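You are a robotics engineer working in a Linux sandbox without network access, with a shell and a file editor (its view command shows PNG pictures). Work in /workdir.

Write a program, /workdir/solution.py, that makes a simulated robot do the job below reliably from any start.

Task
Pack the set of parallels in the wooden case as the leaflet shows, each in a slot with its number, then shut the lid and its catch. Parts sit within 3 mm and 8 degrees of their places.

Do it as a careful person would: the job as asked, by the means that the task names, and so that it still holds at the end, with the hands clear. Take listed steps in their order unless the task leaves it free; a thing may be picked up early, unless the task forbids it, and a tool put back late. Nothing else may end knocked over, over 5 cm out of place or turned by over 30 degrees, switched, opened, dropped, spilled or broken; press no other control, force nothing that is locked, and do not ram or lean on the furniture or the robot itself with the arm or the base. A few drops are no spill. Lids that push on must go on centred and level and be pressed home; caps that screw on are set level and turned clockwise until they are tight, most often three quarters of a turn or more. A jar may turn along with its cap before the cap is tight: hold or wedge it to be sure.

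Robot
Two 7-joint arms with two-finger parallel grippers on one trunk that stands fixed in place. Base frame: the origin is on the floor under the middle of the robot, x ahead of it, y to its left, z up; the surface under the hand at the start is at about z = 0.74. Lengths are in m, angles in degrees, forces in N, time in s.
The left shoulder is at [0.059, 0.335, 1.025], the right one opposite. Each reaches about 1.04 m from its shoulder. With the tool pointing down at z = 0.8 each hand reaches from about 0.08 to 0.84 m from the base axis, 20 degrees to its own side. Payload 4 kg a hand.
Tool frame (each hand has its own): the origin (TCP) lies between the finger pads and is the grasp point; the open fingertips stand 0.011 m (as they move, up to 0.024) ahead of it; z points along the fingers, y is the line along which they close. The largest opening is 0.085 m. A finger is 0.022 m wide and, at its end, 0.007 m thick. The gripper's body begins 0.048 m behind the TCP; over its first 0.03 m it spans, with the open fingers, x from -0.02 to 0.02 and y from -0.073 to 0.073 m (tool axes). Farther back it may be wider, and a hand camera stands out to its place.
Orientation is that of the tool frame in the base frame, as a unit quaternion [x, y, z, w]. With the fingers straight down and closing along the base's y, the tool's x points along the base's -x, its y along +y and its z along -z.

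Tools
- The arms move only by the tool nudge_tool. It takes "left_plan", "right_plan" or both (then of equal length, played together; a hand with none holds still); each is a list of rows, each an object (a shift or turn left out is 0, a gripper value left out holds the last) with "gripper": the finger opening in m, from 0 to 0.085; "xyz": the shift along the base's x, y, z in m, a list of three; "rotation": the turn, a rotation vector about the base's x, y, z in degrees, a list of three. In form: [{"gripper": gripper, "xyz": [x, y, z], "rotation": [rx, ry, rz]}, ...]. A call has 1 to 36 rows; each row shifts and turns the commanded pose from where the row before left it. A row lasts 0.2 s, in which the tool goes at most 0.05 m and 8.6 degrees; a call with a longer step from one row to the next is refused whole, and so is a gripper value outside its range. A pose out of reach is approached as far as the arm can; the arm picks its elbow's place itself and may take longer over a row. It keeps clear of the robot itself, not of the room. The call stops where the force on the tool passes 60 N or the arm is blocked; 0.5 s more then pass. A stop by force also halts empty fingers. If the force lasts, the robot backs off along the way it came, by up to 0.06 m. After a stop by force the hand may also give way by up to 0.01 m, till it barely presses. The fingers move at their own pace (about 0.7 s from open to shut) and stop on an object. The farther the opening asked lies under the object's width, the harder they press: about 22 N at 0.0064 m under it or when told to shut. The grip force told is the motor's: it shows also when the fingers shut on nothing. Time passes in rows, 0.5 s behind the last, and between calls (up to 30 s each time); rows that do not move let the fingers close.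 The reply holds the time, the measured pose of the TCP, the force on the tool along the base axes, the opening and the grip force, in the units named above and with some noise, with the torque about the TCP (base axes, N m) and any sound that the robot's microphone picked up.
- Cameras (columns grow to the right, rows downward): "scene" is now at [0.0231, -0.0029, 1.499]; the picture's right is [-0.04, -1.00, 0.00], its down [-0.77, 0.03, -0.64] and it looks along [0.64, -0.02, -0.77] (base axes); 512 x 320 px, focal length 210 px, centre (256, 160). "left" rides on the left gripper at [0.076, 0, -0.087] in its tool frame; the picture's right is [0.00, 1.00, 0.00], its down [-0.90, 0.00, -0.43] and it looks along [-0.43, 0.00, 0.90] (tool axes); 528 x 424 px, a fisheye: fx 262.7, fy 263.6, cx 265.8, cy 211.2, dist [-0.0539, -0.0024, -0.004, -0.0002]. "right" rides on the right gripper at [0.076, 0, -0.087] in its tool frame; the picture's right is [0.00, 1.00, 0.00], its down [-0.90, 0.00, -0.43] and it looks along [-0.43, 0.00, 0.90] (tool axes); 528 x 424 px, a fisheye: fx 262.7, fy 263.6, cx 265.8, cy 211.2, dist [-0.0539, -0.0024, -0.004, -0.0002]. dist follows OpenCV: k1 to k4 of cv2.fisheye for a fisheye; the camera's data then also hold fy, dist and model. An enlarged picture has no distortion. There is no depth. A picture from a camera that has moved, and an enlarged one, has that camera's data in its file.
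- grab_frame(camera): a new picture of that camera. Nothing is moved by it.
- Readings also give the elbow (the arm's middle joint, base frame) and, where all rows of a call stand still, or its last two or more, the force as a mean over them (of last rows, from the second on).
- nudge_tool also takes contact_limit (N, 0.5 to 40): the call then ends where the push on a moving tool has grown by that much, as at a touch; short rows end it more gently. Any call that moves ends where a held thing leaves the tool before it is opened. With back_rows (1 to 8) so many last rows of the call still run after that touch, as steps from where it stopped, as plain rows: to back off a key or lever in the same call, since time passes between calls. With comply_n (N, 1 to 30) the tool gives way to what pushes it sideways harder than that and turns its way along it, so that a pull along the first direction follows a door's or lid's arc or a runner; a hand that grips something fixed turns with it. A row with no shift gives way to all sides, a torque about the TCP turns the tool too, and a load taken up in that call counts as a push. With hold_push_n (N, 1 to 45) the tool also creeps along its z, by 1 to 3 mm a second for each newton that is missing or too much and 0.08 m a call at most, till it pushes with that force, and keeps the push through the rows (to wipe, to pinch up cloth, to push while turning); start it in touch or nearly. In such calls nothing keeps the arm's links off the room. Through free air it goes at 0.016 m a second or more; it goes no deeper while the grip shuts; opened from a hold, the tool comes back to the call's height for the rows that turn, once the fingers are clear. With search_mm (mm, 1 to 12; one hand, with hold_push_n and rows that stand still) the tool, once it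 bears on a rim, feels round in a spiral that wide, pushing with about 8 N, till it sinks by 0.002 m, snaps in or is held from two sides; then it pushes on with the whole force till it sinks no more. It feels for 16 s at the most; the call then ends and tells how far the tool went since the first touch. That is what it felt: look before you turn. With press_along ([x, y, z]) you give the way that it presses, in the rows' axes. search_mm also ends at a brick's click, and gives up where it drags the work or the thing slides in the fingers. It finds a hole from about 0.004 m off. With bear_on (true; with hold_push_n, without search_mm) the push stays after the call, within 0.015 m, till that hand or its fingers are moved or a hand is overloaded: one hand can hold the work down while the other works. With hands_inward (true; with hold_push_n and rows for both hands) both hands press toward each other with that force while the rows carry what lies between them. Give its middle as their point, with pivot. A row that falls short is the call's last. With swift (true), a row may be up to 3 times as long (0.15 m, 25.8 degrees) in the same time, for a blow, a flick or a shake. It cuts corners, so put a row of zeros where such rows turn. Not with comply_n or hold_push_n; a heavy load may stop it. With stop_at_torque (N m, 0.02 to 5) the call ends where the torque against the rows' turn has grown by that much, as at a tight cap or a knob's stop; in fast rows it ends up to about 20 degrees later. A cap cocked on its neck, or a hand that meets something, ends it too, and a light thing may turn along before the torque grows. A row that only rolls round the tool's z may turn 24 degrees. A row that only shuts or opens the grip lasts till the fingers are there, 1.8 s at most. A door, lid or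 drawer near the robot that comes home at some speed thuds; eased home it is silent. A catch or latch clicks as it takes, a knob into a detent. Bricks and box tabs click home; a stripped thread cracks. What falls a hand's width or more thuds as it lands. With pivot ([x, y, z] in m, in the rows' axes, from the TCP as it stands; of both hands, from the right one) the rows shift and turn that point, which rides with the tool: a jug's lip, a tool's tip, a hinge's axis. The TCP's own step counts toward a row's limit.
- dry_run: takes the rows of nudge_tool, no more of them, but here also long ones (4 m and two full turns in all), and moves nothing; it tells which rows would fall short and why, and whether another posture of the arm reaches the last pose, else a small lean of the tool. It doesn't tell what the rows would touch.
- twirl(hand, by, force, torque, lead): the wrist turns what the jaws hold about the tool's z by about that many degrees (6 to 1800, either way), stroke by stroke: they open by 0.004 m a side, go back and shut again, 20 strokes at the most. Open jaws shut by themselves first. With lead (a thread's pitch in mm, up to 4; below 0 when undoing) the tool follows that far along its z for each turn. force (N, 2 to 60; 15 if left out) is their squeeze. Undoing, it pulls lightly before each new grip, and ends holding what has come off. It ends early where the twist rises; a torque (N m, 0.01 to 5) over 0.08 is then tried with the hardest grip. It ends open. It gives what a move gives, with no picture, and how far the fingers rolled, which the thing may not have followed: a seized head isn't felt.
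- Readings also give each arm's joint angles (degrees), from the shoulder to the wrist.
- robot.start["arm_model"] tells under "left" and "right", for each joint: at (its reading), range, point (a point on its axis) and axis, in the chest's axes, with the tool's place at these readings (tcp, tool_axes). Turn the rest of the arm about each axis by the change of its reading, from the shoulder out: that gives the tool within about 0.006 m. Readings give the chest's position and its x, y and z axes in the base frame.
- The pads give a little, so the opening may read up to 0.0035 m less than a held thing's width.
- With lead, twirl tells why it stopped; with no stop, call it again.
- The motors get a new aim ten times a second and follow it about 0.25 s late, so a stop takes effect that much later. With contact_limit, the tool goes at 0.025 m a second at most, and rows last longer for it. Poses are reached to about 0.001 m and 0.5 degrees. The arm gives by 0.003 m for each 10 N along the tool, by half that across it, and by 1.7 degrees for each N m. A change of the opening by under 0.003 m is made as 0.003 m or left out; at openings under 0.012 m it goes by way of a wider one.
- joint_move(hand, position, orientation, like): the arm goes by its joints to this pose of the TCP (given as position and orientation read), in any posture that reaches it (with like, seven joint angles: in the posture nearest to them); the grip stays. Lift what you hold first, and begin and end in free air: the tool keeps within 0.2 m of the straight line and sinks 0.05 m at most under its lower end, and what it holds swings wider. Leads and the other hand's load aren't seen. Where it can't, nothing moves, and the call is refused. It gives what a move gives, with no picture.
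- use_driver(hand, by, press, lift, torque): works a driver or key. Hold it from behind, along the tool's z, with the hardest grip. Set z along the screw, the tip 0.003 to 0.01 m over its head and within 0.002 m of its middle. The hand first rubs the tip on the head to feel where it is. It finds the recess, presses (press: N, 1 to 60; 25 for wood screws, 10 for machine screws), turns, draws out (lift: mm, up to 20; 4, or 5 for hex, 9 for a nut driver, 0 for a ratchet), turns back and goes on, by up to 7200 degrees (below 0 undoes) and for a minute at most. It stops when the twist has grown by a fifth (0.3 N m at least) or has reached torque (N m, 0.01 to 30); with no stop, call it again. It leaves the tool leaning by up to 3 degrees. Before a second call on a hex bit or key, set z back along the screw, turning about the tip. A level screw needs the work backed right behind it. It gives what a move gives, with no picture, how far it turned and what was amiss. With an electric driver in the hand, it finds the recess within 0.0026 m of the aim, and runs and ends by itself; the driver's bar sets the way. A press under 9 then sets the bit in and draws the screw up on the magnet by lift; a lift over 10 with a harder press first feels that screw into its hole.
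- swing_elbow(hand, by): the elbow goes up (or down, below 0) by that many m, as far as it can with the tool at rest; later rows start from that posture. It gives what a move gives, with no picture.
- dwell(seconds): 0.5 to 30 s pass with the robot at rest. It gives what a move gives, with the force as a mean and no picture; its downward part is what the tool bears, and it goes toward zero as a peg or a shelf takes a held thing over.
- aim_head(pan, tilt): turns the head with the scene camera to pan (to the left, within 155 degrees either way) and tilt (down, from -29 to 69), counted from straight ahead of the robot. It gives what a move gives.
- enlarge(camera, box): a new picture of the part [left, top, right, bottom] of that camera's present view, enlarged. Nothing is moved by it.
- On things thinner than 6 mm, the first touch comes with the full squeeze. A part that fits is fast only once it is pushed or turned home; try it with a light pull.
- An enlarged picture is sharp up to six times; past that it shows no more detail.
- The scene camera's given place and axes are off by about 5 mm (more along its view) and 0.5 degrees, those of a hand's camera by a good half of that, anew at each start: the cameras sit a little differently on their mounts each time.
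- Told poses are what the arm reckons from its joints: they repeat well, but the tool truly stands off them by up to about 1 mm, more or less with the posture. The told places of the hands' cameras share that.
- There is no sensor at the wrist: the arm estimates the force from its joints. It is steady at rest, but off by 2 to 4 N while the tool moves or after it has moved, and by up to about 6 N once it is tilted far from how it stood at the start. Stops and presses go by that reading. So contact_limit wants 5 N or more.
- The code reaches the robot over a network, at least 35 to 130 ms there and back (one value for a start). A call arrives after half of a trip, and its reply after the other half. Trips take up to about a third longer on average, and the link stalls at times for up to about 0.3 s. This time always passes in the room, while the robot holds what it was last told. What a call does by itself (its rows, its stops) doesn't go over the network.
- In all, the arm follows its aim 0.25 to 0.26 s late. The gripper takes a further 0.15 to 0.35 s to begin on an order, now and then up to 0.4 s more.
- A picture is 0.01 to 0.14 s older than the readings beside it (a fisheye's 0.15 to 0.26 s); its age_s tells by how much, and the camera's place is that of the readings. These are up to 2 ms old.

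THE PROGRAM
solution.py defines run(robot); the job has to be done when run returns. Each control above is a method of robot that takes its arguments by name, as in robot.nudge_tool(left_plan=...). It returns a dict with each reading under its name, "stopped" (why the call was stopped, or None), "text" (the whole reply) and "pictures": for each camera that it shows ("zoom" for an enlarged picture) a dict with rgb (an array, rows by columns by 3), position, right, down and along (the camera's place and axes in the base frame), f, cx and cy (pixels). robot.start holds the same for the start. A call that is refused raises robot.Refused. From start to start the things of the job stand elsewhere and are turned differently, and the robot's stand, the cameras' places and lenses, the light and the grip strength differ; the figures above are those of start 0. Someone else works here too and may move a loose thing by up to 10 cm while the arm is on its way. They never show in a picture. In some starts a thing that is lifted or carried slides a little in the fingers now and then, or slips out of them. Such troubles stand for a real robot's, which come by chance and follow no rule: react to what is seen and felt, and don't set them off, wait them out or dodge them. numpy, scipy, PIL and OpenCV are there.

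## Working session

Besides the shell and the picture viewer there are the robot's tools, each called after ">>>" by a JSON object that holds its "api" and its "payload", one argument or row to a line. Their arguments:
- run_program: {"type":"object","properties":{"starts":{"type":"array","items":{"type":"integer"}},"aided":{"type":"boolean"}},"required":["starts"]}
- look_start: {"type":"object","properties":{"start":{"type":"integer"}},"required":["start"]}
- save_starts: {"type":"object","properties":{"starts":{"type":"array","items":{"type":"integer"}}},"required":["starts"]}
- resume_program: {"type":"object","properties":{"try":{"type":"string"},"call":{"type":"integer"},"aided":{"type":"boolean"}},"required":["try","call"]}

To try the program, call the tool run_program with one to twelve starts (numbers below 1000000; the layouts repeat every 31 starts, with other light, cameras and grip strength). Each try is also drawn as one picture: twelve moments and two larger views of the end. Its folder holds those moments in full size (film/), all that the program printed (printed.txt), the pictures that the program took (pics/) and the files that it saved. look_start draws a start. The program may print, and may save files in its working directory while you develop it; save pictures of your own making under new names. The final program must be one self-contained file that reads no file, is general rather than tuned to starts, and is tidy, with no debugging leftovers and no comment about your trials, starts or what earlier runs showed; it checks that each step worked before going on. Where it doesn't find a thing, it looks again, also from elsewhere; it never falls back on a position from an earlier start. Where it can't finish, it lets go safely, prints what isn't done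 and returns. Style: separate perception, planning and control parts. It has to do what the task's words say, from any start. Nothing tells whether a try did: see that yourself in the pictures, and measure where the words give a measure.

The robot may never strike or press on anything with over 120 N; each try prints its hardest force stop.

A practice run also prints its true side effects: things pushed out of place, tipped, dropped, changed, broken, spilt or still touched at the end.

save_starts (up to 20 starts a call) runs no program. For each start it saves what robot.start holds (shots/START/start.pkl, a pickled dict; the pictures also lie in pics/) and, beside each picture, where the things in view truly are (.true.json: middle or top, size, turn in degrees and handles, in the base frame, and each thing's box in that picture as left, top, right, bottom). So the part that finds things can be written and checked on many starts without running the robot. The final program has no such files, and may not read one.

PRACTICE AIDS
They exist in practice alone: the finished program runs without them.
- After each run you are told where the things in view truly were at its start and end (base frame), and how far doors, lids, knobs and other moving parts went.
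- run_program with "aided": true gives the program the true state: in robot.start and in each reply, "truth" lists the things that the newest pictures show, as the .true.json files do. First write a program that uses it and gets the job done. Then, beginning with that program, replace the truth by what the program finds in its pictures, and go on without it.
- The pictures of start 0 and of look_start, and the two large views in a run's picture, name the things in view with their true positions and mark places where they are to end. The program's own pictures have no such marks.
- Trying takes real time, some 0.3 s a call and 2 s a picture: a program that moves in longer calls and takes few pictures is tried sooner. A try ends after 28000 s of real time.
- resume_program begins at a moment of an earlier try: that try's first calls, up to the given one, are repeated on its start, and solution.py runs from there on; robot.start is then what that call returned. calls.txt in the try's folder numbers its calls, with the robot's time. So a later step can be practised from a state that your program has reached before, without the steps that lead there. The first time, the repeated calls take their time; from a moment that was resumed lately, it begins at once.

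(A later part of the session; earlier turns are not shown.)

```bash
cd /workdir && sed -n 255,262p src/00_head.py; sed -n 1,290p src/22_plan_moves.py
```

```text
    """The two fingers, the links behind them and the palm."""
    gap, tip = opening / 2 / MM + 0.3, tip_reach(opening) / MM
    spans = np.array([[[-12, gap, tip - 40], [12, gap + 14, tip + 1]],
                      [[-20, gap, -80], [20, gap + 40, tip - 40]],
                      [[-20, 0, -80], [20, 40, -50]]]) * MM
    return [Box.spanning(tool @ Frame.level(0, 0, 0, side), *span) for side in (0, np.pi) for span in spans]


# ---- what stands on the bench ---------------------------------------------------------
@dataclass
class Bench:
    top: Box
    racks: list
    leaflets: list
    case: Frame
    parts: list = field(default_factory=list)
    lid: float = LID_OPEN
    former: list = field(default_factory=list)      # parts as they lay when they were taken

    def place_case(self, case):
        self.case = case
        for part in self.parts:
            if part.seat is not None:
                part.frame = case @ part.kind.seat(part.seat)

    def with_case_at(self, case):
        bench = replace(self, parts=[replace(part) for part in self.parts])
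        bench.place_case(case)
        return bench

    def loose(self, *kinds):
        return [part for part in self.parts if part.seat is None and (not kinds or part.kind in kinds)]

    def packed(self, *kinds):
        return [part for part in self.parts if part.seat is not None and (not kinds or part.kind in kinds)]

    def count(self, kind):
        return sum(part.kind is kind for part in self.parts)

    def missing(self):
        """The kinds of block of which not all are known."""
        return [kind for kind in (STONE, *PARALLELS.values()) if self.count(kind) < len(kind.seats)]

    def free_seats(self, kind):
        return sorted(set(range(len(kind.seats))) - {part.seat for part in self.packed(kind)})

    def take(self, part):
        """Strikes a part off; its place stays as a hint for searches."""
        self.parts.remove(part)
        self.former.append(part)

    def with_part_at(self, part, frame):
        return replace(self, parts=[p for p in self.parts if p is not part] + [Part(part.kind, frame)])

    def note(self, kind, frame):
        """Adds a part that was searched for; it may have come to rest in its seat."""
        for seat in self.free_seats(kind):
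            place = self.case @ kind.seat(seat)
            ends = np.outer([-0.5, 0.5], [0, 0, 0] if kind.is_round else [kind.size[0], 0, 0])
            misses = [np.abs(like(ends) - place(ends)).max() for like in like_frames(kind, frame)]
            if min(misses) < 2 * MM and frame.R[2, 2] > np.cos(6 * DEG):
                return self.parts.append(Part(kind, place, seat))
        self.parts.append(Part(kind, frame, astray=True))

    def lid_boxes(self):
        return [box.grown(3 * MM) for box in lid_boxes(self.case, self.lid)]

    def screens(self, without=None):
        """What may hide a part from a camera."""
        others = [part.box().grown(MM) for part in self.parts if part is not without]
        return self.lid_boxes() + self.leaflets + others

    def furniture(self):
        return self.fixtures() + [case_box(self.case)] + lid_boxes(self.case, self.lid)

    def fixtures(self):
        return [rack_box(rack) for rack in self.racks] + self.leaflets

    def boxes(self, without=None, lid=True, sunk=0.0):
        """Everything that a hand must keep clear of; the case and the racks maybe sunk a little."""
        (x, y, _), edge = self.top.frame.p, self.top.half[1] + 40 * MM
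        floor = Frame.level(x, y, TABLE_Z)
        around = [Box.spanning(floor, [-self.top.half[0], -1, -0.2], [1, 1, 0]),
                  Box.spanning(floor, [-self.top.half[0], edge, 0], [1, 1, 0.08]),
                  Box.spanning(floor, [-self.top.half[0], -1, 0], [1, -edge, 0.08])]
        holders = [rack_box(rack.shifted(-sunk * UP)) for rack in self.racks]
        holders.append(case_box(self.case.shifted(-sunk * UP)))
        return (around + holders + self.leaflets + (self.lid_boxes() if lid else [])
                + [part.box() for part in self.parts if part is not without])

    def hazard(self, points, scatter=12 * MM):
        """How bad it would be to drop a part at the points; best is low over the bare bench."""
        seated = [self.case.local(part.frame.p)[1] for part in self.parts
                  if part.seat is not None and part.kind not in (STONE, BOTTLE)]
        (x, y), height = CASE_HALF, points[..., 2] - TABLE_Z
        clutter = [(8, Box.spanning(self.case, [-x, min(seated + [y]), -1], [x, y, 1])),
                   (20, Box.spanning(self.case, [-x, y, -1], [x, y + 85 * MM, 1])),
                   (1, Box(self.case, np.r_[x, y, 1])), *[(15, box) for box in self.leaflets],
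                   *[(4, Box(rack, np.array([RACK_SIZE[0] / 2, 50 * MM, 1]))) for rack in self.racks]]
        scatter = scatter + 0.15 * np.maximum(height - 0.05, 0)
        near = sum(weight * np.exp(-np.maximum(box.distance(points), 0) / (1.5 * scatter))
                   for weight, box in clutter)
        edge = 60 / (1 + np.exp(np.minimum(-self.top.distance(points) / scatter - 1.5, 20)))
        return near + edge + 30 * height + 150 * np.maximum(points[..., 0] - 0.76, 0)

    def gates(self):
        """Poses in which a hand may take a load past the ends of the open lid, but for their height."""
        return np.array([np.r_[self.case([end * (CASE_HALF[0] + gap * MM), y * MM, 0.0]),
                               wrap(self.case.yaw, np.pi) + yaw * DEG, -end * lean * DEG * self.case.R[:2, 0]]
                         for end, gap, y, yaw, lean in itertools.product(
                             (-1, 1), (28, 40, 55, 75, 100), (30, 85, 150, 215), (-90, 0, 90), (0, 20, 40))])


def rack_box(rack):
    return Box(rack.shifted(-RACK_SIZE[2] / 2 * UP), RACK_SIZE / 2)


def leaflet_box(length, corner):
    """The leaflet, which leans back from its foot, with the stand behind it."""
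    foot = corner @ Frame(np.zeros(3), turn([0.0, LEAFLET_LEAN, 0.0]))
    return Box.spanning(foot, [-8 * MM, -22 * MM, 0], [0.17, length + 0.15, LEAFLET_HEIGHT])


def lay_out(views, case):
    """The bench with its racks and leaflet, from wide pictures; the first two may be from anywhere."""
    lid = Box.spanning(lid_frame(case, LID_OPEN), [-CASE_HALF[0], -LID_LENGTH - HASP_LENGTH, 0],
                       [CASE_HALF[0], 0, LID_DEPTH])
    maps = [BenchMap(view, [box.grown(4 * MM) for box in (case_box(case), lid)]) for view in views]
    low, high = np.percentile(np.vstack([m.top() for m in maps[2:]]), [0.2, 99.8], axis=0)
    top, racks = Box.spanning(Frame(np.zeros(3)), np.r_[low, 0], np.r_[high, 2]), []
    for _, rack in sorted((found for m in maps for found in m.racks()), key=lambda found: -found[0]):
        if all(np.linalg.norm(rack.p - other.p) > 0.1 for other in racks):
            racks.append(rack)
    feet = [foot for foot in (m.leaflet(top) for m in maps[2:]) if foot is not None]
    leaflets = [leaflet_box(*max(feet, key=lambda foot: foot[0]))] if feet else []
    log('LAY', low, high, [r.p for r in racks], [(round(f[0], 3), f[1].p, round(f[1].yaw / DEG)) for f in feet], case.p, case.yaw / DEG)
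    return Bench(top, racks, leaflets, case)


# ---- taking and placing ---------------------------------------------------------------
LIFT = 27 * MM                      # how far over a loose part the fingers wait and lift it
HOVER, DOOR = 18 * MM, 55 * MM      # how far over its seat a part is looked at, and comes in
RELEASE_LEAN = 3 * DEG              # off a parallel's taller neighbour, for the fingers to open
NUDGE_GAP = 17 * MM                 # how far behind a part the fingertips come down to push it


@dataclass
class Grip:
    tool: Frame                     # in the part's frame
    width: float
    cost: float = 0.0
    play: float = 12 * MM           # how much wider than the part the fingers open

    @property
    def opening(self):
        return min(self.width + min(self.play, 1.5 * self.width), FULL_OPENING)


@dataclass
class Move:
    reach: Reach
    part: Part
    grip: Grip
    start: Frame                    # the part's frame, turned the way in which it is gripped
    goal: Frame
    seat: int
    cost: float
    onward: 'Move' = None           # how the other arm takes the part over at the goal


@dataclass
class Nudge:
    reach: Reach
    part: Part
    tool: Frame                     # where the shut fingers come down
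    shift: np.ndarray
    on_top: bool                    # whether they press on the part, or push it from behind
    cost: float


def cheapest(moves):
    usable = [move for move in moves if move is not None and np.isfinite(move.cost)]
    return min(usable, key=lambda move: move.cost, default=None)


def pinches(face, width, depth, leans, offsets, cost=0.0, most=20 * MM):
    """Grips on a face of a part, whose z points out; the tool leans in the plane of its pads."""
    for lean, offset in itertools.product(np.array(leans) * DEG, offsets):
        axes = turn([0.0, -lean, 0.0]) @ FINGERS_DOWN
        corner = FINGER_WIDTH / 2 * abs(np.sin(lean))
        tip = np.array([offset, 0.0, max(-most, corner - depth)])
        yield Grip(face @ Frame(tip - tip_reach(width) * axes[:, 2], axes), width,
                   cost + (lean / (30 * DEG)) ** 2 * (1 if lean > 0 else 3) + (offset / (45 * MM)) ** 2)


def offsets_along(kind):
    return [0.0] if kind.is_round else np.array([0, -0.16, 0.16, -0.32, 0.32, -0.44, 0.44]) * kind.size[0]


def top_grips(kind, leans=range(-20, 41, 10), offsets=(0.0,)):
    """Grips in which a part can be put into its seat."""
    depth = CAP_HEIGHT - 3 * MM if kind.is_round else kind.height - RECESS_DEPTH - 1.5 * MM
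    grips = list(pinches(Frame(np.zeros(3)), kind.top[1], depth, leans, offsets))
    if depth > 15 * MM:
        grips += pinches(Frame(np.zeros(3)), kind.top[1], depth, leans, offsets, 0.3, 12 * MM)
    return grips


def long_grips(kind):
    """Grips on both ends of the oilstone. It swivels in them at a touch, so they can't seat it."""
    top, depth = Frame.level(0, 0, 0, np.pi / 2), kind.height - RECESS_DEPTH - 1.5 * MM
    return list(pinches(top, kind.top[0], depth, range(-20, 51, 10), [0.0], 0.4)) if kind is STONE else []


def all_top_grips(kind):
    return top_grips(kind, range(-50, 51, 10), offsets_along(kind))


def side_grips(part):
    """Grips on a part that lies on its side, or nearly; its frame is taken with y upward."""
    kind, (_, thickness, height) = part.kind, part.kind.size
    if kind.is_round:
        face = Frame(np.array([0, 5 * MM, 11 * MM - height]), np.eye(3)[:, [2, 0, 1]])
        ways = [(face, thickness, 14 * MM, 0.0)]
    else:
        middle, ways = Frame(-height / 2 * UP, turn([-np.pi / 2, 0.0, 0.0])), []
        slope = np.arctan2(part.frame.R[2, 2], abs(part.frame.R[2, 1]))
        for roll in {0.0, slope if abs(slope) < 38 * DEG else 0.0}:
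            across, deep = np.abs(turn([roll, 0.0, 0.0])[1:, 1:]) @ [height, thickness]
            face = middle @ Frame(np.zeros(3), turn([roll, 0.0, 0.0])) @ Frame(deep / 2 * UP)
            ways += [(face, across, deep + more * MM, abs(roll) + 0.5 * (more < 0)) for more in (4, -0.3)]
    leans = (0, -10, 10, 20) if thickness < 5 * MM else (0, -15, 15, 30)
    grips = [grip for face, width, depth, cost in ways for side in (face, face @ Frame.level(0, 0, 0, np.pi))
             for grip in pinches(side, width, depth, leans, offsets_along(kind), cost, 35 * MM)]
    return grips + [replace(grip, play=5 * MM, cost=grip.cost + 1) for grip in grips]


def end_grips(kind):
    """Grips by its faces on a block whose end points up."""
    end = Frame(np.array([kind.size[0], 0, -kind.height]) / 2, turn([0.0, np.pi / 2, 0.0]))
    return [grip for yaw in (0, np.pi) for grip in
            pinches(end @ Frame.level(0, 0, 0, yaw), kind.size[1], 25 * MM, range(-30, 31, 15), [0.0], 1.0)]


def like_frames(kind, frame):
    """The frames in which a part looks just as it does in this one."""
    return [frame @ Frame.level(0, 0, 0, a * DEG) for a in range(0, 360, 30 if kind.is_round else 180)]


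def rate(reach, tools, shifts, balls, boxes):
    """A cost for each tool frame; infinite where the arm can't make all the shifts from it."""
    poses = np.array([reach.pose(tool) for tool in tools])
    paths = poses[:, None] + np.concatenate([shifts, 0 * shifts], axis=-1)
    slack = reach.slack(paths.reshape(-1, 6)).reshape(len(tools), -1).min(axis=1)
    costs = np.full(len(tools), np.inf)
    usable = np.flatnonzero((slack > -0.1) & (np.linalg.norm(poses[:, 4:], axis=1) < 70 * DEG))
    if len(usable):
        room = np.min([reach.clearance(poses, balls, boxes) for poses in paths[usable].swapaxes(0, 1)], 0)
        cost = 0.5 * np.exp(-slack[usable] / 0.4) + np.exp(-np.maximum(room, 0) / (4 * MM))
        wound = np.abs(poses[usable, 3] - reach.outward(poses[usable]))
        costs[usable] = np.where(room > 0, cost + 0.04 * wound, np.inf)
    return costs


def best_turns(reach, kind, frame, grips, boxes, shifts, rises=(0, 15 * MM, 30 * MM)):
    """For each grip the cheapest of a frame's likes, as (cost, frame).

    The hand has to make the shifts from there, and after each to draw back by the rises.
    """
    frames, best = like_frames(kind, frame), []
    for spans, group in itertools.groupby(grips, key=lambda grip: (grip.opening, grip.width)):
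        group = list(group)
        tools = [like @ grip.tool for grip in group for like in frames]
        ways = np.hstack([shift + ways_out(tools, rises) for shift in shifts])
        costs = rate(reach, tools, ways, hand_balls(*spans), boxes).reshape(len(group), -1)
        best += [(row.min(), frames[row.argmin()]) for row in costs]
    return best


def can_slide(bench, part, shift):
    """Whether a part can be shifted without running into anything or nearing the bench's edge."""
    swept = part.box().points(10 * MM) + np.linspace(0, 1, 20)[:, None, None] * shift
    rooms = [box.distance(swept).min(axis=1) for box in bench.boxes(without=part)]
    outside = bench.top.distance(swept).max(axis=1)
    if min(room[0] for room in rooms) < -4 * MM and abs(unit(shift) @ part.frame.R[:, 0]) < 0.95:
        return False                # it stands in a groove
    return (all(room.min() > min(room[0], 0) - 1.5 * MM for room in rooms)
            and outside[-1] < max(outside[0], -0.06))


def slide_clear(bench, part):
    """The least level shift after which a part can be lifted without catching the lid; or None."""
    rising = part.box().points(5 * MM) + np.linspace(0, LIFT + 8 * MM, 8)[:, None, None] * UP
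    ways = [heading(part.frame.yaw + a * DEG) for a in (0, 180, 90, 270, 45, 135, 225, 315)]
    for shift in [0 * UP] + [length * MM * way for length in range(20, 81, 15) for way in ways]:
        room = gaps(rising + shift, lid_boxes(bench.case, bench.lid)).min(axis=1)
        needed = 8 * MM if shift.any() else min(max(room[0], 0) - MM, 6 * MM)
        if room[1:].min() > needed and (not shift.any() or can_slide(bench, part, shift)):
```

```bash
cd /workdir && cat src/24_plan_case.py src/30_arm.py
```

```text
# ---- the lid, the catch and the place of the case -------------------------------------
HASP_GAP = HASP_WIDTH + 16 * MM     # how far the fingers open around the hasp


def pinch_on_hasp(case, side, lid, lean):
    """The tool with its pads on the hasp's edges, and its wrist leaning toward the hinge."""
    axes = case.R @ turn([-lean, 0.0, 0.0]) @ turn(side * np.pi / 2 * UP) @ FINGERS_DOWN
    point = hasp_frame(case, lid, min(HASP_OPEN + (LID_OPEN - lid) / 2, HASP_STOP))([0.0, -28 * MM, 0.0])
    return Frame(point - (tip_reach(HASP_WIDTH) - 9 * MM) * axes[:, 2], axes)


def path_cost(reach, tools, opening, boxes_along):
    """A cost for a path of tool frames; infinite where it is out of reach or not clear."""
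    poses = np.array([reach.pose(tool) for tool in tools])
    slack, balls = reach.slack(poses).min(), hand_balls(opening)
    if slack < 0:
        return np.inf
    room = min(reach.clearance(pose, balls, boxes)[0] for pose, boxes in zip(poses, boxes_along))
    return np.exp(-slack / 0.4) + np.exp(-room / (4 * MM)) if room > 0 else np.inf


def plan_lid(reaches, bench):
    """An arm and the tool frames by which it lowers the lid by its hasp; or None.

    The lid turns farther than a hand can turn with it, so the hasp pivots between the pads.
    """
    fixed, plans = bench.boxes(lid=False), []
    angles = np.r_[np.linspace(LID_OPEN, 8 * DEG, 25), np.linspace(7, -1, 26) * DEG]
    for reach, side, first, last in itertools.product(
            reaches, (-1, 1), np.arange(-50, 71, 10) * DEG, np.arange(-50, 21, 10) * DEG):
        if last <= first:
            states = np.c_[angles, last + (first - last) * angles / LID_OPEN]
            some = states[[0, 5, 10, 15, 20, 25, 47]]
            cost = path_cost(reach, [pinch_on_hasp(bench.case, side, *state) for state in some], HASP_GAP,
                             (fixed + lid_boxes(bench.case, angle)[:-1] for angle, _ in some))
            plans.append((cost + 0.2 * (first ** 2 + last ** 2) + 0.1 * (last - first), reach, side, states))
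    cost, reach, side, states = min(plans, key=lambda plan: plan[0])
    tools = [pinch_on_hasp(bench.case, side, *state) for state in states]
    log(plan=('lid', round(cost, 2), reach.shoulder[1], [round(np.arctan2(-t.R[:, 2] @ bench.case.R[:, 1], -t.R[2, 2]) / DEG) for t in tools[::50]]))
    return None if np.isinf(cost) else (reach, tools)


def finger_on_hasp(case, axes, hasp):
    """The shut fingers with an edge of their tips on the outside of the hasp."""
    edge = hasp_frame(case, 0.0, hasp)([0.0, -24 * MM, 2 * MM])
    inward = axes[:, 0] * np.sign(axes[:, 0] @ case.R[:, 1])
    return Frame(edge - FINGER_WIDTH / 2 * inward - tip_reach(0.0) * axes[:, 2], axes)


def plan_catch(reaches, bench):
    """An arm and the tool frames by which it folds the hasp down and presses it home; or None."""
    boxes, plans = bench.boxes(lid=False) + lid_boxes(bench.case, 0.0)[:-1], []
    for reach, side, tilt, lean in itertools.product(
            reaches, (-1, 1), np.arange(-40, 41, 10) * DEG, np.array([4, 8, 20]) * DEG):
        swing = turn([lean, 0.0, 0.0]) @ turn([0.0, tilt, 0.0]) @ turn(side * np.pi / 2 * UP)
        axes = bench.case.R @ swing @ FINGERS_DOWN
        tools = [finger_on_hasp(bench.case, axes, hasp * DEG) for hasp in range(110, -11, -10)]
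        cost = path_cost(reach, tools[:-1:11] + tools[6:7], 0.0, itertools.repeat(boxes))
        plans.append((cost + tilt ** 2 + lean, reach, tools))
    cost, reach, tools = min(plans, key=lambda plan: plan[0])
    log(plan=('catch', round(cost, 2), reach.shoulder[1], (bench.case.R.T @ tools[0].R[:, 2]).round(2)))
    return None if np.isinf(cost) else (reach, tools)


def is_workable(reaches, bench):
    """Whether the arms reach all that is left to do at the case where it stands."""
    packed = replace(bench, parts=[])
    return (all(go_straight(reaches, bench, PARALLELS[size]) for size in SIZES[-1:] + SIZES[:-1])
            and plan_lid(reaches, packed) is not None and plan_catch(reaches, packed) is not None)


def plan_case_shifts(reaches, bench, spare):
    """Shifts of the case, one after the other, that bring it within reach with some way to spare."""
    things = bench.fixtures() + [part.box() for part in bench.loose()]
    foot = case_box(bench.case).points(0.015)
    shell = np.vstack([foot, lid_boxes(bench.case, LID_OPEN)[2].points(0.015)])
    least = min([12 * MM] + [box.distance(shell).min() for box in things])

    def is_clear(legs):
        stops = np.cumsum([0 * UP] + legs, axis=0)
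        swept = np.concatenate([shell + np.linspace(a, b, 8)[:, None] for a, b in zip(stops, stops[1:])])
        return (min(box.distance(swept).min() for box in things) >= least
                and bench.top.distance(foot + stops[-1]).max() < 0)

    shifts = [np.array([-x, y, 0.0]) for x in np.arange(0, 0.25, 0.025) for y in np.arange(-2, 3) * 0.025]
    for short, shift in itertools.product((spare, 0.0), sorted(shifts, key=np.linalg.norm)):
        ways = [[shift]] + [[shift * [share, 1, 0], shift * [1 - share, 0, 0]] for share in (0.6, 0.3, 0)]
        legs = next(filter(is_clear, ways), None) if shift.any() else []
        short_of_goal = bench.case.shifted(shift + [short, 0, 0])
        if legs is not None and is_workable(reaches, bench.with_case_at(short_of_goal)):
            return legs
    return []


def drag_stages(legs):
    """The shifts from its first place at which a dragged case is looked at."""
    steps = [np.tile(leg / count, (count, 1)) for leg in legs
             for count in [int(np.ceil(np.linalg.norm(leg) / (10 * MM)))] if count]
    return np.cumsum(np.vstack(steps), axis=0)


def plan_drag(reaches, bench, shift):
    """The move that shifts the case with the seated oilstone for a handle, or None."""
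    stone, grips, moves = bench.packed(STONE)[0], top_grips(STONE) + long_grips(STONE), []
    later = bench.with_case_at(bench.case.shifted(shift))
    for reach in reaches:
        for grip, (cost, start) in zip(grips, takings(reach, bench, stone, grips)):
            goal = start.shifted(shift)
            cost += rate(reach, [goal @ grip.tool], np.outer([0, LIFT], UP), hand_balls(grip.opening),
                         later.boxes(without=later.packed(STONE)[0]))[0]
            moves.append(Move(reach, stone, grip, start, goal, stone.seat, cost + grip.cost))
    return cheapest(moves)


# ======================================================================================
# Control
# ======================================================================================
TIME_LIMIT = 2400.0                 # seconds, after which no further mending is begun


@contextmanager
def attempt():
    """Lets the work go on after a step that did not work."""
    try:
        yield
    except Trouble as trouble:
        print(f'Trouble: {trouble}.')
        log('TROUBLE', trouble)


class Arm:
    """One arm with its gripper and camera."""

    def __init__(self, robot, hand):
        self.robot, self.hand, self.reading = robot, hand, robot.start
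        model = robot.start['arm_model'][hand]
        chest = Frame(np.array(robot.start['chest position']), np.array(robot.start['chest axes']).T)
        self.reach = Reach(chest(model['point'][1]))
        self.side = np.sign(self.reach.shoulder[1])
        self.roll_sign = np.sign(np.dot(model['axis'][6], model['tool_axes'][2]))
        self.load = None                # the part in the fingers, in the tool's frame
        self.way_out = np.zeros(3)      # the shift that frees it from where it was taken
        self.clicks = 0
        self.opening = float(self.read('grip_width'))
        self.aim = self.measured_pose()
        self.mount, self.tint = Frame(np.zeros(3)), None
        self.first_view = self.view(robot.start['pictures'][hand])
        self.tint = self.first_view.tint = bench_tint(self.first_view)

    def read(self, name):
        return np.array(self.reading[f'{self.hand}_{name}'])

    @property
    def tool(self):
        return Frame(self.read('position'), Rotation.from_quat(self.read('orientation')).as_matrix())

    def measured_pose(self):
        roll = self.roll_sign * self.read('joint angles')[6] * DEG
        return frame_pose(self.tool, self.reach.outward(self.tool.p) - roll)

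    def balls(self):
        points = np.zeros((0, 3)) if self.load is None else self.load.box().points(15 * MM)
        return np.vstack([hand_balls(self.opening), np.c_[points, np.zeros(len(points))]])

    # ---- moving ----
    def order(self, control, **arguments):
        """Calls one of the robot's controls, and keeps the reading."""
        try:
            self.reading = getattr(self.robot, control)(**arguments)
        except self.robot.Refused as refusal:
            raise Trouble(f'a move of the {self.hand} arm was refused ({refusal})')

    def play(self, poses, opening=None, **options):
        """Runs one row for each pose; tells whether it got to the end without a stop."""
        for first in range(0, len(poses), 36):
            part = np.vstack([self.aim, poses[first:first + 36]])
            axes = Rotation.from_matrix(pose_axes(part))
            turns = (axes[1:] * axes[:-1].inv()).as_rotvec(degrees=True)
            rows = [{'xyz': shift.tolist(), 'rotation': spin.tolist()}
                    for shift, spin in zip(np.diff(part[:, :3], axis=0), turns)]
            if opening is not None and first == 0:
                self.opening = rows[0]['gripper'] = float(opening)
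            self.order('nudge_tool', **{f'{self.hand}_plan': rows}, **options)
            log(reply=self.reading, arm=self)
            self.clicks += 'click' in self.reading['text']
            stopped = self.reading['stopped'] or 'out of reach' in self.reading['text']
            self.aim = frame_pose(self.tool, self.measured_pose()[3]) if stopped else part[-1]
            self.feel_load()
            if stopped:
                return False
        return True

    def feel_load(self):
        if self.load is not None and self.read('grip_width') < self.opening - 2.5 * MM:
            kind = self.load.kind
            self.release(self.opening + 3 * MM)
            raise Slipped(kind, self.tool.p, 'slipped out of the fingers')

    def rows_through(self, poses, speed):
        """Row poses along straight lines through the poses, eased at every corner."""
        rows, start = [], self.aim
        for goal in poses:
            d = goal - start
            count = max(np.linalg.norm(d[:3]) / (0.2 * speed),
                        (abs(d[3]) + np.linalg.norm(d[4:])) / (8 * DEG))
            count = int(np.ceil(count)) + 1
            pace = np.minimum(np.minimum(np.arange(count), np.arange(count)[::-1]) + 1, 2.0)
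            rows.extend(start + np.cumsum(pace)[:, None] / pace.sum() * d)
            start = goal
        return rows

    def follow(self, poses, speed=0.2, opening=None, rest=0, **options):
        rows = self.rows_through(poses, speed)
        return self.play(np.array(rows + rows[-1:] * rest), opening, **options)

    def steer(self, frames, speed=0.05, **options):
        """Takes the tool through nearby frames, making up for how far it lags behind its aim."""
        lag = self.aim - frame_pose(self.tool, self.aim[3])
        return self.follow([frame_pose(f, self.aim[3]) + lag for f in frames], speed, **options)

    def sweep(self, frames, **options):
        """Takes the tool along a curve without halting, one row to a frame."""
        lag = self.aim - frame_pose(self.tool, self.aim[3])
        poses = [frame_pose(f, self.aim[3]) + lag for f in frames]
        return self.play(np.array(poses + poses[-1:]), **options)

    def shift(self, by, speed=0.08, **options):
        return self.follow([self.aim + np.r_[by, 0, 0, 0]], speed, **options)

    def travel(self, goal, boxes, opening=None, rest=0, **care):
        """Goes to a pose through free air, first drawing out what it has just taken."""
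        start, self.way_out = self.aim + np.r_[self.way_out, 0, 0, 0], np.zeros(3)
        balls = self.balls() if opening is None else np.vstack([self.balls(), hand_balls(opening)])
        route = find_route(self.reach, start, goal, balls, boxes, **care)
        if pose_distance(self.aim, start) > 0:
            self.follow([start], 0.08)
        self.raise_elbow()
        if not self.follow(route, 0.2 if self.load is None else 0.15, opening, rest):
            raise Trouble(f'the {self.hand} arm was stopped on its way')
        self.raise_elbow()

    def raise_elbow(self):
        poses = self.aim[None]
        sag = self.reach.joints(poses, pose_axes(poses))[0][0, 2] - self.read('elbow')[2]
        if sag > 0.03:
            self.order('swing_elbow', hand=self.hand, by=float(sag))
            log('  elbow', self.hand, sag)
            self.feel_load()

    def is_twisted(self):
        """Whether the shoulder or the wrist is turned back to front, which leaves little range."""
        angles = self.read('joint angles')
        return abs(angles[0]) > 90 or abs(angles[4]) > 150 or angles[5] < 0

    def untwist(self):
        if self.is_twisted() and self.load is None:
            like = [0, 20, 0, 85, 0, 75, float(self.read('joint angles')[6])]
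            log('UNTWIST', self.hand, self.read('joint angles'))
            with attempt():
                self.order('joint_move', hand=self.hand, position=self.tool.p.tolist(),
                           orientation=self.read('orientation').tolist(), like=like)
                self.aim = self.measured_pose()

    # ---- gripping ----
    def pinch(self, width):
        """Shuts the fingers, and tells whether they hold something of that width."""
        self.play(np.array([self.aim] * 2), 0.0)
        self.opening = float(self.read('grip_width'))
        log('  pinch', self.opening, self.read('wrist_force'))
        return abs(self.opening - width) < 2 * MM

    def release(self, opening):
        self.load = None
        self.play(np.array([self.aim] * 2), opening)

    # ---- looking ----
    def view(self, picture):
        """A view of a picture just taken, its camera's place reckoned from this arm's tool."""
        axes = np.array([picture['right'], picture['down'], picture['along']]).T @ CAMERA_AXES.T
        log(picture=picture, arm=self)
        return View({**picture, 'position': self.tool.p + axes @ CAMERA_PLACE}, self.mount, self.tint,
                    finger_boxes(self.tool, self.opening))

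    def look(self):
        return self.view(self.robot.grab_frame(camera=self.hand)['pictures'][self.hand])

    def zoom(self, points):
        """An enlarged picture of the points."""
        camera = self.tool @ Frame(CAMERA_PLACE, CAMERA_AXES) @ self.mount
        pixels = self.first_view.pixels(camera.local(points))
        size = np.array(self.first_view.rgb.shape[1::-1])
        low, high = np.clip(pixels.min(axis=0), 0, size), np.clip(pixels.max(axis=0), 0, size)
        half = np.clip((high - low).max() / 2 + 4, 70, size.min() / 2 - 1)
        middle = np.clip((low + high) / 2, half, size - half)
        box = [int(v) for v in np.r_[middle - half, middle + half]]
        return self.view(self.robot.enlarge(camera=self.hand, box=box)['pictures']['zoom'])
```

```bash
cd /workdir && cat src/40_survey.py src/50_pack.py
```

```text
class Scout:
    """Moves the hands' cameras about to find out where things are."""

    def __init__(self, robot):
        self.arms = [Arm(robot, 'left'), Arm(robot, 'right')]
        self.reaches = [arm.reach for arm in self.arms]
        self.bench = None

    # ---- sharing the room ----
    def other(self, arm):
        return self.arms[1 - self.arms.index(arm)]

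    def boxes_for(self, arm):
        """All that an arm must keep clear of, the other arm with its load too."""
        other = self.other(arm)
        load = [] if other.load is None else [other.load.kind.box(other.tool @ other.load.frame)]
        return self.bench.boxes() + other.reach.boxes(other.tool, other.opening) + load

    def rest(self, arm):
        pose = np.array([0.42, 0.48 * arm.side, TABLE_Z + 0.33, 0.0, 0.0, 0.0])
        if pose_distance(arm.aim, pose) > 0.02:
            arm.travel(pose, self.boxes_for(arm))
        arm.untwist()

    def use(self, arm):
        """Takes the other arm out of this one's way."""
        self.rest(self.other(arm))
        if arm.is_twisted() and arm.load is None:
            self.rest(arm)
        return arm

    def arm_of(self, reach):
        return self.use(self.arms[self.reaches.index(reach)])

    def nearest_arm(self, point):
        return min(self.arms, key=lambda arm: abs(point[1] - arm.reach.shoulder[1]))

    def check_time(self):
        if max(arm.reading['time_s'] for arm in self.arms) > TIME_LIMIT:
            raise Hopeless('the job takes too long')

    def close_views(self, arm, points, eyes, yaws=None):
        """Up to four enlarged pictures of the points, each from another place."""
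        boxes, tried = self.bench.boxes(), []
        for pose in vantages(arm.reach, arm.aim, points, eyes, arm.balls(), boxes,
                             self.bench.lid_boxes(), yaws):
            eye = pose_frame(pose)(CAMERA_PLACE)
            if all(level_distance(eye, other) > 0.055 for other in tried):
                tried.append(eye)
                self.use(arm).travel(pose, boxes, rest=2)
                yield arm.zoom(points)
            if len(tried) == 4:
                return

    # ---- the first look round ----
    def survey(self):
        views = [arm.first_view for arm in self.arms]
        for arm in self.arms:
            arm.follow([np.r_[arm.aim[:2], TABLE_Z + 0.4, arm.aim[3:]]])
            arm.untwist()
            arm.follow([overlook(arm.reach, 0.65, 0.33 * arm.side)], rest=1)
            views.append(arm.look())
        left = self.arms[0]
        for x, y in ((0.68, 0.03), (0.76, 0.1), (0.6, 0.0)):
            left.follow([overlook(left.reach, x, y)], rest=1)
            views.append(left.look())
            case = find_case(views[-1])
            if case is not None:
                break
        else:
            raise Trouble('the case was not found')
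        self.bench = lay_out(views, case)
        for view in self.wide_views(case.p) if len(self.bench.racks) < 2 else ():
            views.append(view)
            self.bench = lay_out(views, case)
            if len(self.bench.racks) > 1:
                break
        for arm in self.arms:
            self.calibrate(arm)
        self.read_racks()
        for kind in (STONE, BOTTLE):
            with attempt():
                self.search(kind, views=views)

    def calibrate(self, arm):
        """Finds how a hand's camera sits on its mount, by the case as seen from two sides."""
        views, cases = [], []
        for side in (1, -1, 1, -1):
            case = self.bench.case
            points, eyes = case(1.15 * ARROWS[[0, 7, 24, 31]]), eyes_over(case.p, 0.2)
            yaws = arm.reach.outward(case.p) + side * np.arange(70, 111, 20) * DEG
            view = next(self.close_views(arm, points, eyes, yaws), None)
            if view is not None:
                _, rough = match_case(view, case, 0.16, np.arange(-2, 3) * DEG, MM)
                views.append(view)
                cases.append(refine_case(view, rough, rough.p, [], calibrated=False))
            if view is None or cases[-1] is None:
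                self.find_case_again(arm)
                views, cases = [], []
            if len(views) == 2:
                arm.mount, case = fit_mount(views, cases)
                log('CAL', arm.hand, arm.mount.p / MM, Rotation.from_matrix(arm.mount.R).as_rotvec(degrees=True), case.p, case.yaw / DEG)
                return self.bench.place_case(case)
        raise Trouble('the case could not be seen closely')

    def read_racks(self):
        """Notes the parallels that stand in the racks."""
        found = []
        for rack in self.bench.racks:
            top, best = rack.shifted(20 * MM * UP), []
            points = Box(top, np.array([0.13, 0.055, 0.0])).points()
            for view in self.close_views(self.nearest_arm(rack.p), points, eyes_over(top.p, 0.24)):
                best = max(best, find_parallels(view, rack), key=len)
                if len(best) == len(SIZES):
                    break
            found += best
        self.bench.parts += name_parallels(found)
        log('RACK', [(p.kind.name[:2], (p.frame.p[:2] / MM).round().tolist()) for p in self.bench.parts])

    # ---- looking again ----
    def find_case_again(self, arm):
        bench = self.bench
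        for shift in (0.0, 0.0), (0.06, 0.06), (-0.06, -0.06):
            self.use(arm).travel(overlook(arm.reach, *bench.case.p[:2] + shift), bench.boxes(), rest=2)
            case = find_case(arm.look(), bench.packed())
            log('CASE AGAIN', show(case and bench.case.inverse() @ case))
            if case is not None:
                return bench.place_case(case)
        raise Hopeless('the open case was not found again')

    def wide_views(self, near):
        """Pictures from high over the bench, the first of them near a point."""
        places = [np.array([x, y]) for x in (0.55, 0.75) for y in (-0.3, -0.1, 0.1, 0.3)]
        for place in sorted(places, key=lambda place: level_distance(place, near)):
            arm = self.use(self.nearest_arm(place))
            arm.travel(overlook(arm.reach, *place), self.bench.boxes(), rest=2)
            yield arm.look()

    def likely_places(self, kind, near, views):
        """Lists of points near which a part may be: where it was lost, and where its colour shows."""
        bench = self.bench
        if near is not None:
            yield [near]
        alike = [case_box(bench.case)] if 'steel' in kind.colours else wall_boxes(bench.case)
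        screens = bench.screens() + [box.grown(4 * MM) for box in alike]
        more = ([view] for view in self.wide_views(bench.case.p if near is None else near))
        for some in itertools.chain([views], more):
            spots = [spot for view in some for spot in sightings(view, kind, bench.top, screens)]
            log('SPOTS', kind.name, [(p[:2].round(3).tolist(), round(a * 1e6)) for p, a in spots])
            yield [point for point, _ in sorted(spots, key=lambda spot: -spot[1])]
        yield from bench.case(rectangle(*INSERT_HALF / 2))[:, None]

    def search(self, kind, near=None, views=()):
        """Finds a part of a kind that is not where it was last seen, and notes it."""
        known, tried = self.bench.count(kind), []
        for points in self.likely_places(kind, near, views):
            new = (point for point in points if all(level_distance(point, old) > 0.03 for old in tried))
            for point in itertools.islice(new, 2):
                self.check_time()
                tried.append(point)
                leads = [part.box().frame.p for part in self.examine(kind, point)]
                for lead in [lead for lead in leads if level_distance(lead, point) > 0.045][:1]:
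                    self.examine(kind, lead)
                if self.bench.count(kind) > known:
                    return
        raise Missing(f'the {kind.name} was not found')

    def views_around(self, point):
        """Enlarged pictures of a place on the bench from several sides."""
        point, arm, views = np.r_[point[:2], INSERT_Z], self.nearest_arm(point), []
        for arm in (arm, self.other(arm)):
            if len(views) < 3:
                views += self.close_views(arm, point + rectangle(0.09, 0.09), eyes_around(point, 0.2))
        return views

    def examine(self, kind, point):
        """Notes the parts that have turned up or moved near a point, and returns them."""
        bench, views = self.bench, self.views_around(point)
        if len(views) < 2:
            return []
        moved = seem_moved(views, bench)
        strays = [part for part in bench.loose() if part.astray and part not in moved
                  and part.kind is kind and level_distance(part.box().frame.p, point) < 10 * MM]
        for part in moved + strays:
            bench.take(part)
        count = len(bench.parts)
        bottle = find_bottle(views, point, bench.screens()) if kind is BOTTLE else None
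        if bottle is not None:
            bench.note(BOTTLE, bottle)
        for part in iter(partial(find_block, views, bench), None):
            bench.note(part.kind, part.frame)
        found = bench.parts[count:]
        bench.parts += [part for part in moved if part.kind in bench.missing() and not any(
            new.kind is part.kind and new.box().distance(part.frame.p) < 0.03 for new in found)]
        log('FOUND', kind.name, 'near', point[:2], len(views), 'moved', [p.kind.name[:2] for p in moved], found=found)
        return sorted(found + moved, key=lambda part: part.kind is not kind)


class Packer(Scout):
    """Brings the parts into the case."""

    def grasp(self, arm, move, in_air=False):
        """Looks at a part closely, and takes it between the fingers; the way to draw it out."""
        bench, grip, kind = self.bench, move.grip, move.part.kind
        out = ways_out([move.start @ grip.tool], [LIFT])[0, 0]
        over = arm.reach.pose(move.start.shifted(out) @ grip.tool)
        arm.travel(over, self.boxes_for(arm), grip.opening, rest=2)
        view = arm.zoom(kind.box(move.start).grown(9 * MM).points())
        if in_air:
            giver = self.other(arm)
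            screens, freedom = finger_boxes(giver.tool, giver.opening), leeway(1.5, 1.5, 1.5, 1.5, 1.5, 1.5)
        else:
            bench.take(move.part)
            screens, freedom = bench.screens(), leeway(2, 1.5, 0.3, 0, 0.1, 1)
        frame, clear = fit_part([view], kind, move.start, freedom, screens)
        log('TAKE', kind.name, arm.hand, show(move.start.inverse() @ frame), round(clear, 2), 'cost', round(move.cost, 2), 'grip', show(grip.tool)[:3])
        if clear < 0.3:
            raise Lost(kind, move.start.p, 'is not where it was')
        if not in_air:
            frame.p[2] = move.start.p[2]
        tool = frame @ grip.tool
        reached = arm.steer([tool.shifted(2 * out / 3), tool], contact_limit=12, rest=1)
        held = grip.tool.inverse()
        held = held.shifted(((arm.tool.inverse() @ frame).p - held.p) * [1, 0, 1])
        if not (reached and arm.pinch(grip.width)):
            arm.release(grip.opening)
            arm.shift(out)
            raise Lost(kind, frame.p, 'did not come between the fingers')
        arm.load = Part(kind, held)
        return out

    def carry(self, arm, tool, rest=2):
        """Takes the tool with its load to a frame, low over the bench and away from its edges."""
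        bench = self.bench
        hazard = partial(bench.hazard, scatter=30 * MM) if arm.load.kind.is_round else bench.hazard
        arm.travel(arm.reach.pose(tool), bench.boxes(), rest=rest, hazard=hazard, gates=bench.gates())

    def hand_over(self, giver, move):
        """Holds a part out, and lets the other arm take it; returns that arm."""
        taker, onward = self.other(giver), move.onward
        self.carry(giver, move.goal @ move.grip.tool)
        start = giver.tool @ giver.load.frame @ move.goal.inverse() @ onward.start
        try:
            self.grasp(taker, replace(onward, start=start), in_air=True)
        except Lost as trouble:
            giver.follow([giver.aim])
            raise Trouble(trouble)
        giver.release(move.grip.opening)
        giver.shift(-40 * MM * giver.tool.R[:, 2])
        return self.use(taker)

    def measure_case(self, arm, points, screens=()):
        """Looks at the case around some points; the view, and whether the case was there."""
        bench, middle = self.bench, points.mean(axis=0)
        ahead = (2 * middle + arm.tool(CAMERA_PLACE)) / 3
        marks = ARROWS[np.argsort(np.linalg.norm((bench.case(ARROWS) - ahead)[:, :2], axis=1))[:9]]
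        view = arm.zoom(np.vstack([points, bench.case(marks + 8 * MM * unit(marks - marks.mean(axis=0)))]))
        case = refine_case(view, bench.case, middle, bench.screens() + list(screens))
        log('  case', show(case and bench.case.inverse() @ case))
        if case is not None:
            bench.place_case(case)
        return view, case is not None

    def watch(self, arm):
        """Measures the held part and the case under it; the part's frame in the tool's."""
        kind, frame = arm.load.kind, arm.tool @ arm.load.frame
        box = kind.box(frame).grown(2 * MM)
        view, found = self.measure_case(arm, box.grown(4 * MM).points(), [box])
        return arm.tool.inverse() @ fit_held(view, kind, frame), found

    def insert(self, arm, held, goal):
        """Lowers the held part into its seat, and tells whether it went all the way."""
        over, *rest = plan_insertion(arm.reach, arm.load.kind, goal, held)
        for tools, limit in (([over], 12), ([over], 12), (rest, 20)):
            free = arm.steer(tools, 0.02, rest=1, contact_limit=limit)
            log('  stage', free, show(held.inverse() @ tools[-1].inverse() @ arm.tool @ held), arm.read('wrist_force'))
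            if not free:
                arm.shift(HOVER * UP)
                raise Trouble(f'the {arm.load.kind.name} met something over its place')
        arm.shift(-13 * MM * UP, 0.02, rest=1, contact_limit=15)
        log('  seat', show(goal.inverse() @ arm.tool @ held), arm.read('wrist_force'))
        return goal.local(arm.tool(held.p))[2] < 2.6 * MM

    def hold_at_door(self, arm, seat):
        """Brings the held part near a seat and measures both; the seat's frame in the case's."""
        bench, kind, grip = self.bench, arm.load.kind, Grip(arm.load.frame.inverse(), arm.opening)
        for _ in range(3):
            cost, goal = placings(arm.reach, bench, arm.load, bench.case @ kind.seat(seat), [grip])[0]
            if np.isinf(cost):
                raise Trouble(f'the place of the {kind.name} is out of reach')
            place = bench.case.inverse() @ goal
            self.carry(arm, goal.shifted(door_shift(bench.case, goal)) @ grip.tool)
            held, found = self.watch(arm)
            if found:
                return place, held
            self.find_case_again(self.other(arm))
            self.use(arm)
        raise Trouble(f'the place of the {kind.name} could not be seen')

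    def deliver(self, arm, seat):
        """Puts the held part into one of its seats.

        A block that has one end on the rim stands safely there, and is later taken anew.
        """
        bench, kind, grip = self.bench, arm.load.kind, Grip(arm.load.frame.inverse(), arm.opening)
        place, held = self.hold_at_door(arm, seat)
        for _ in range(3):
            arm.steer([(bench.case @ place).shifted(HOVER * UP) @ held.inverse()], rest=2, contact_limit=12)
            held, _ = self.watch(arm)
            if self.insert(arm, held, bench.case @ place) or not kind.is_round:
                break
            arm.shift(10 * MM * UP)
        else:
            raise Trouble(f'the {kind.name} does not go into its place')
        self.let_go(arm, arm.tool.shifted(1.5 * MM * UP), seat, grip.opening)

    def let_go(self, arm, tool, seat, opening):
        """Leaves the held part in a seat, with the tool about at a frame, and looks whether it sits there."""
        bench, kind = self.bench, arm.load.kind
        part = Part(kind, bench.case @ kind.seat(seat), seat)
        lean = RELEASE_LEAN * (kind in map(PARALLELS.get, SIZES[1:])) * bench.case.R[:, 0]
        arm.steer([tool.turned(lean, part.frame(-kind.height * UP))])
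        arm.release(opening)
        arm.shift(28 * MM * UP)
        bench.parts.append(part)
        self.inspect(arm, part)

    def inspect(self, arm, part):
        """Makes sure, by a look from the side, that a packed part sits in its seat."""
        bench, kind, frame = self.bench, part.kind, None
        for sides in (90, -90), (45, -45, 135, -135):
            points = part.box().grown(6 * MM).points()
            eyes = eyes_around(part.frame.p, 0.15, [heading(part.frame.yaw + a * DEG) for a in sides])
            poses = vantages(arm.reach, arm.aim, points, eyes, arm.balls(), bench.boxes(), bench.lid_boxes())
            for pose in itertools.islice(poses, 1):
                arm.travel(pose, bench.boxes(), rest=2)
                view, found = self.measure_case(arm, points)
                frame = find_at_seat(view, kind, part.frame, bench.screens(without=part)) if found else None
                if frame is part.frame:
                    return
                if not found:
                    self.find_case_again(arm)
        bench.take(part)
        if frame is None:
            raise Lost(kind, part.frame.p, 'is not in its place')
        bench.parts.append(Part(kind, frame, astray=True))
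        raise Trouble(f'the {kind.name} does not sit right in its place')

    def set_down(self, arm, goals):
        """Puts the held part on the bench, at the first of some frames that the arm reaches."""
        bench, kind, grip = self.bench, arm.load.kind, Grip(arm.load.frame.inverse(), arm.opening)
        for goal in goals:
            cost, goal = placings(arm.reach, bench, arm.load, goal, [grip])[0]
            if np.isfinite(cost):
                self.carry(self.use(arm), goal.shifted(LIFT * UP) @ grip.tool, rest=0)
                arm.steer([goal.shifted(-MM * UP) @ grip.tool], rest=1, contact_limit=8)
                arm.release(grip.opening)
                arm.shift(LIFT * UP)
                if goal.R[2, 2] < 0.999:
                    raise Lost(kind, goal.p, 'was laid down')
                return bench.note(kind, goal)
        arm.shift((TABLE_Z - arm.tool.p[2]) * UP, 0.025, contact_limit=8)
        arm.release(grip.opening)
        arm.shift(LIFT * UP)
        raise Lost(kind, arm.tool.p, 'was laid down where it was')

    def empty_hands(self):
        """Stands what a hand holds on the bench, or else lays it there."""
        for arm in self.arms:
            if arm.load is not None:
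                kind, held = arm.load.kind, arm.load.frame
                hanging = Frame(arm.tool.p, FINGERS_DOWN @ held.R)
                laid = [spot.shifted(5 * MM * UP) for frame in (on_its_side(kind, hanging), hanging)
                        for spot in free_spots(self.bench, kind, frame)]
                self.set_down(arm, free_spots(self.bench, kind, Frame(arm.tool.p)) + laid)

    def shove(self, arm, nudge):
        """Shifts a part that no hand can take; it has to be looked for afterwards."""
        arm.travel(arm.reach.pose(nudge.tool.shifted(LIFT * UP)), self.bench.boxes(), 0.0, rest=1)
        self.bench.take(nudge.part)
        if nudge.on_top:
            arm.steer([nudge.tool.shifted(-3 * MM * UP)], contact_limit=5)
            arm.shift(nudge.shift, 0.03, hold_push_n=8, press_along=(-UP).tolist())
            arm.aim = arm.measured_pose()
        elif arm.steer([nudge.tool], rest=1, contact_limit=6):
            arm.shift(nudge.shift, 0.03, contact_limit=8)
        gone = arm.tool.p - nudge.tool.p
        log('PUSH', 'drag' if nudge.on_top else 'behind', (nudge.shift / MM).round(), 'tool z', nudge.tool.R[:, 2].round(2), 'went', (gone / MM).round(), arm.read('wrist_force'))
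        arm.shift(LIFT * UP)
        raise Lost(nudge.part.kind, nudge.part.box().frame.p + 0.8 * gone, 'had to be pushed')

    def move_one(self, kind):
        """Takes a loose part of a kind to its seat, or else to a better place on the bench."""
        bench, moves = self.bench, plan_next(self.reaches, self.bench, kind)
        if not moves:
            part = bench.loose(kind)[-1]
            bench.take(part)
            raise Lost(kind, part.box().frame.p, 'is out of reach')
        busy = min(self.arms, key=lambda arm: level_distance(arm.aim, bench.case.p))
        move = max(moves, key=lambda move: move.reach is busy.reach)
        arm = self.arm_of(move.reach)
        if isinstance(move, Nudge):
            return self.shove(arm, move)
        slide = slide_clear(bench, move.part)
        out = self.grasp(arm, move)
        if move.seat is not None and stands_in(move.part, move.goal):
            upright = min(like_frames(move.part.kind, move.goal), key=lambda like: -np.trace(like.R.T @ move.start.R))
            return self.let_go(arm, upright @ arm.load.frame.inverse(), move.seat, move.grip.opening)
        if slide.any() and not arm.shift(slide, 0.025, contact_limit=10):
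            arm.release(move.grip.opening)
            arm.shift(out)
            raise Lost(move.part.kind, arm.tool.p, 'is stuck under the lid')
        arm.way_out = out
        if move.onward is not None:
            self.deliver(self.hand_over(arm, move), move.onward.seat)
        elif move.seat is not None:
            self.deliver(arm, move.seat)
        else:
            self.set_down(arm, [move.goal])

    def pack(self, kind):
        """Fills the seats of a kind, mending what goes wrong unless the same goes wrong too often."""
        bench, lost, troubles = self.bench, None, []
        while bench.free_seats(kind):
            self.check_time()
            faults = [str(trouble) for trouble in troubles if not isinstance(trouble, Slipped)]
            if lost is None and max(map(faults.count, faults), default=0) >= 3 or len(troubles) > 15:
                raise Trouble(f'the {kind.name} could not be packed')
            try:
                self.empty_hands()
                last, lost = lost, None
                if last is not None:
                    self.search(last.kind, last.point)
                elif bench.loose(kind):
                    self.move_one(kind)
                else:
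                    self.search(kind)
            except Missing:
                raise
            except Trouble as trouble:
                print(f'Trouble: {trouble}.')
                log('TROUBLE', trouble)
                troubles.append(trouble)
                lost = trouble if isinstance(trouble, Lost) else None
```

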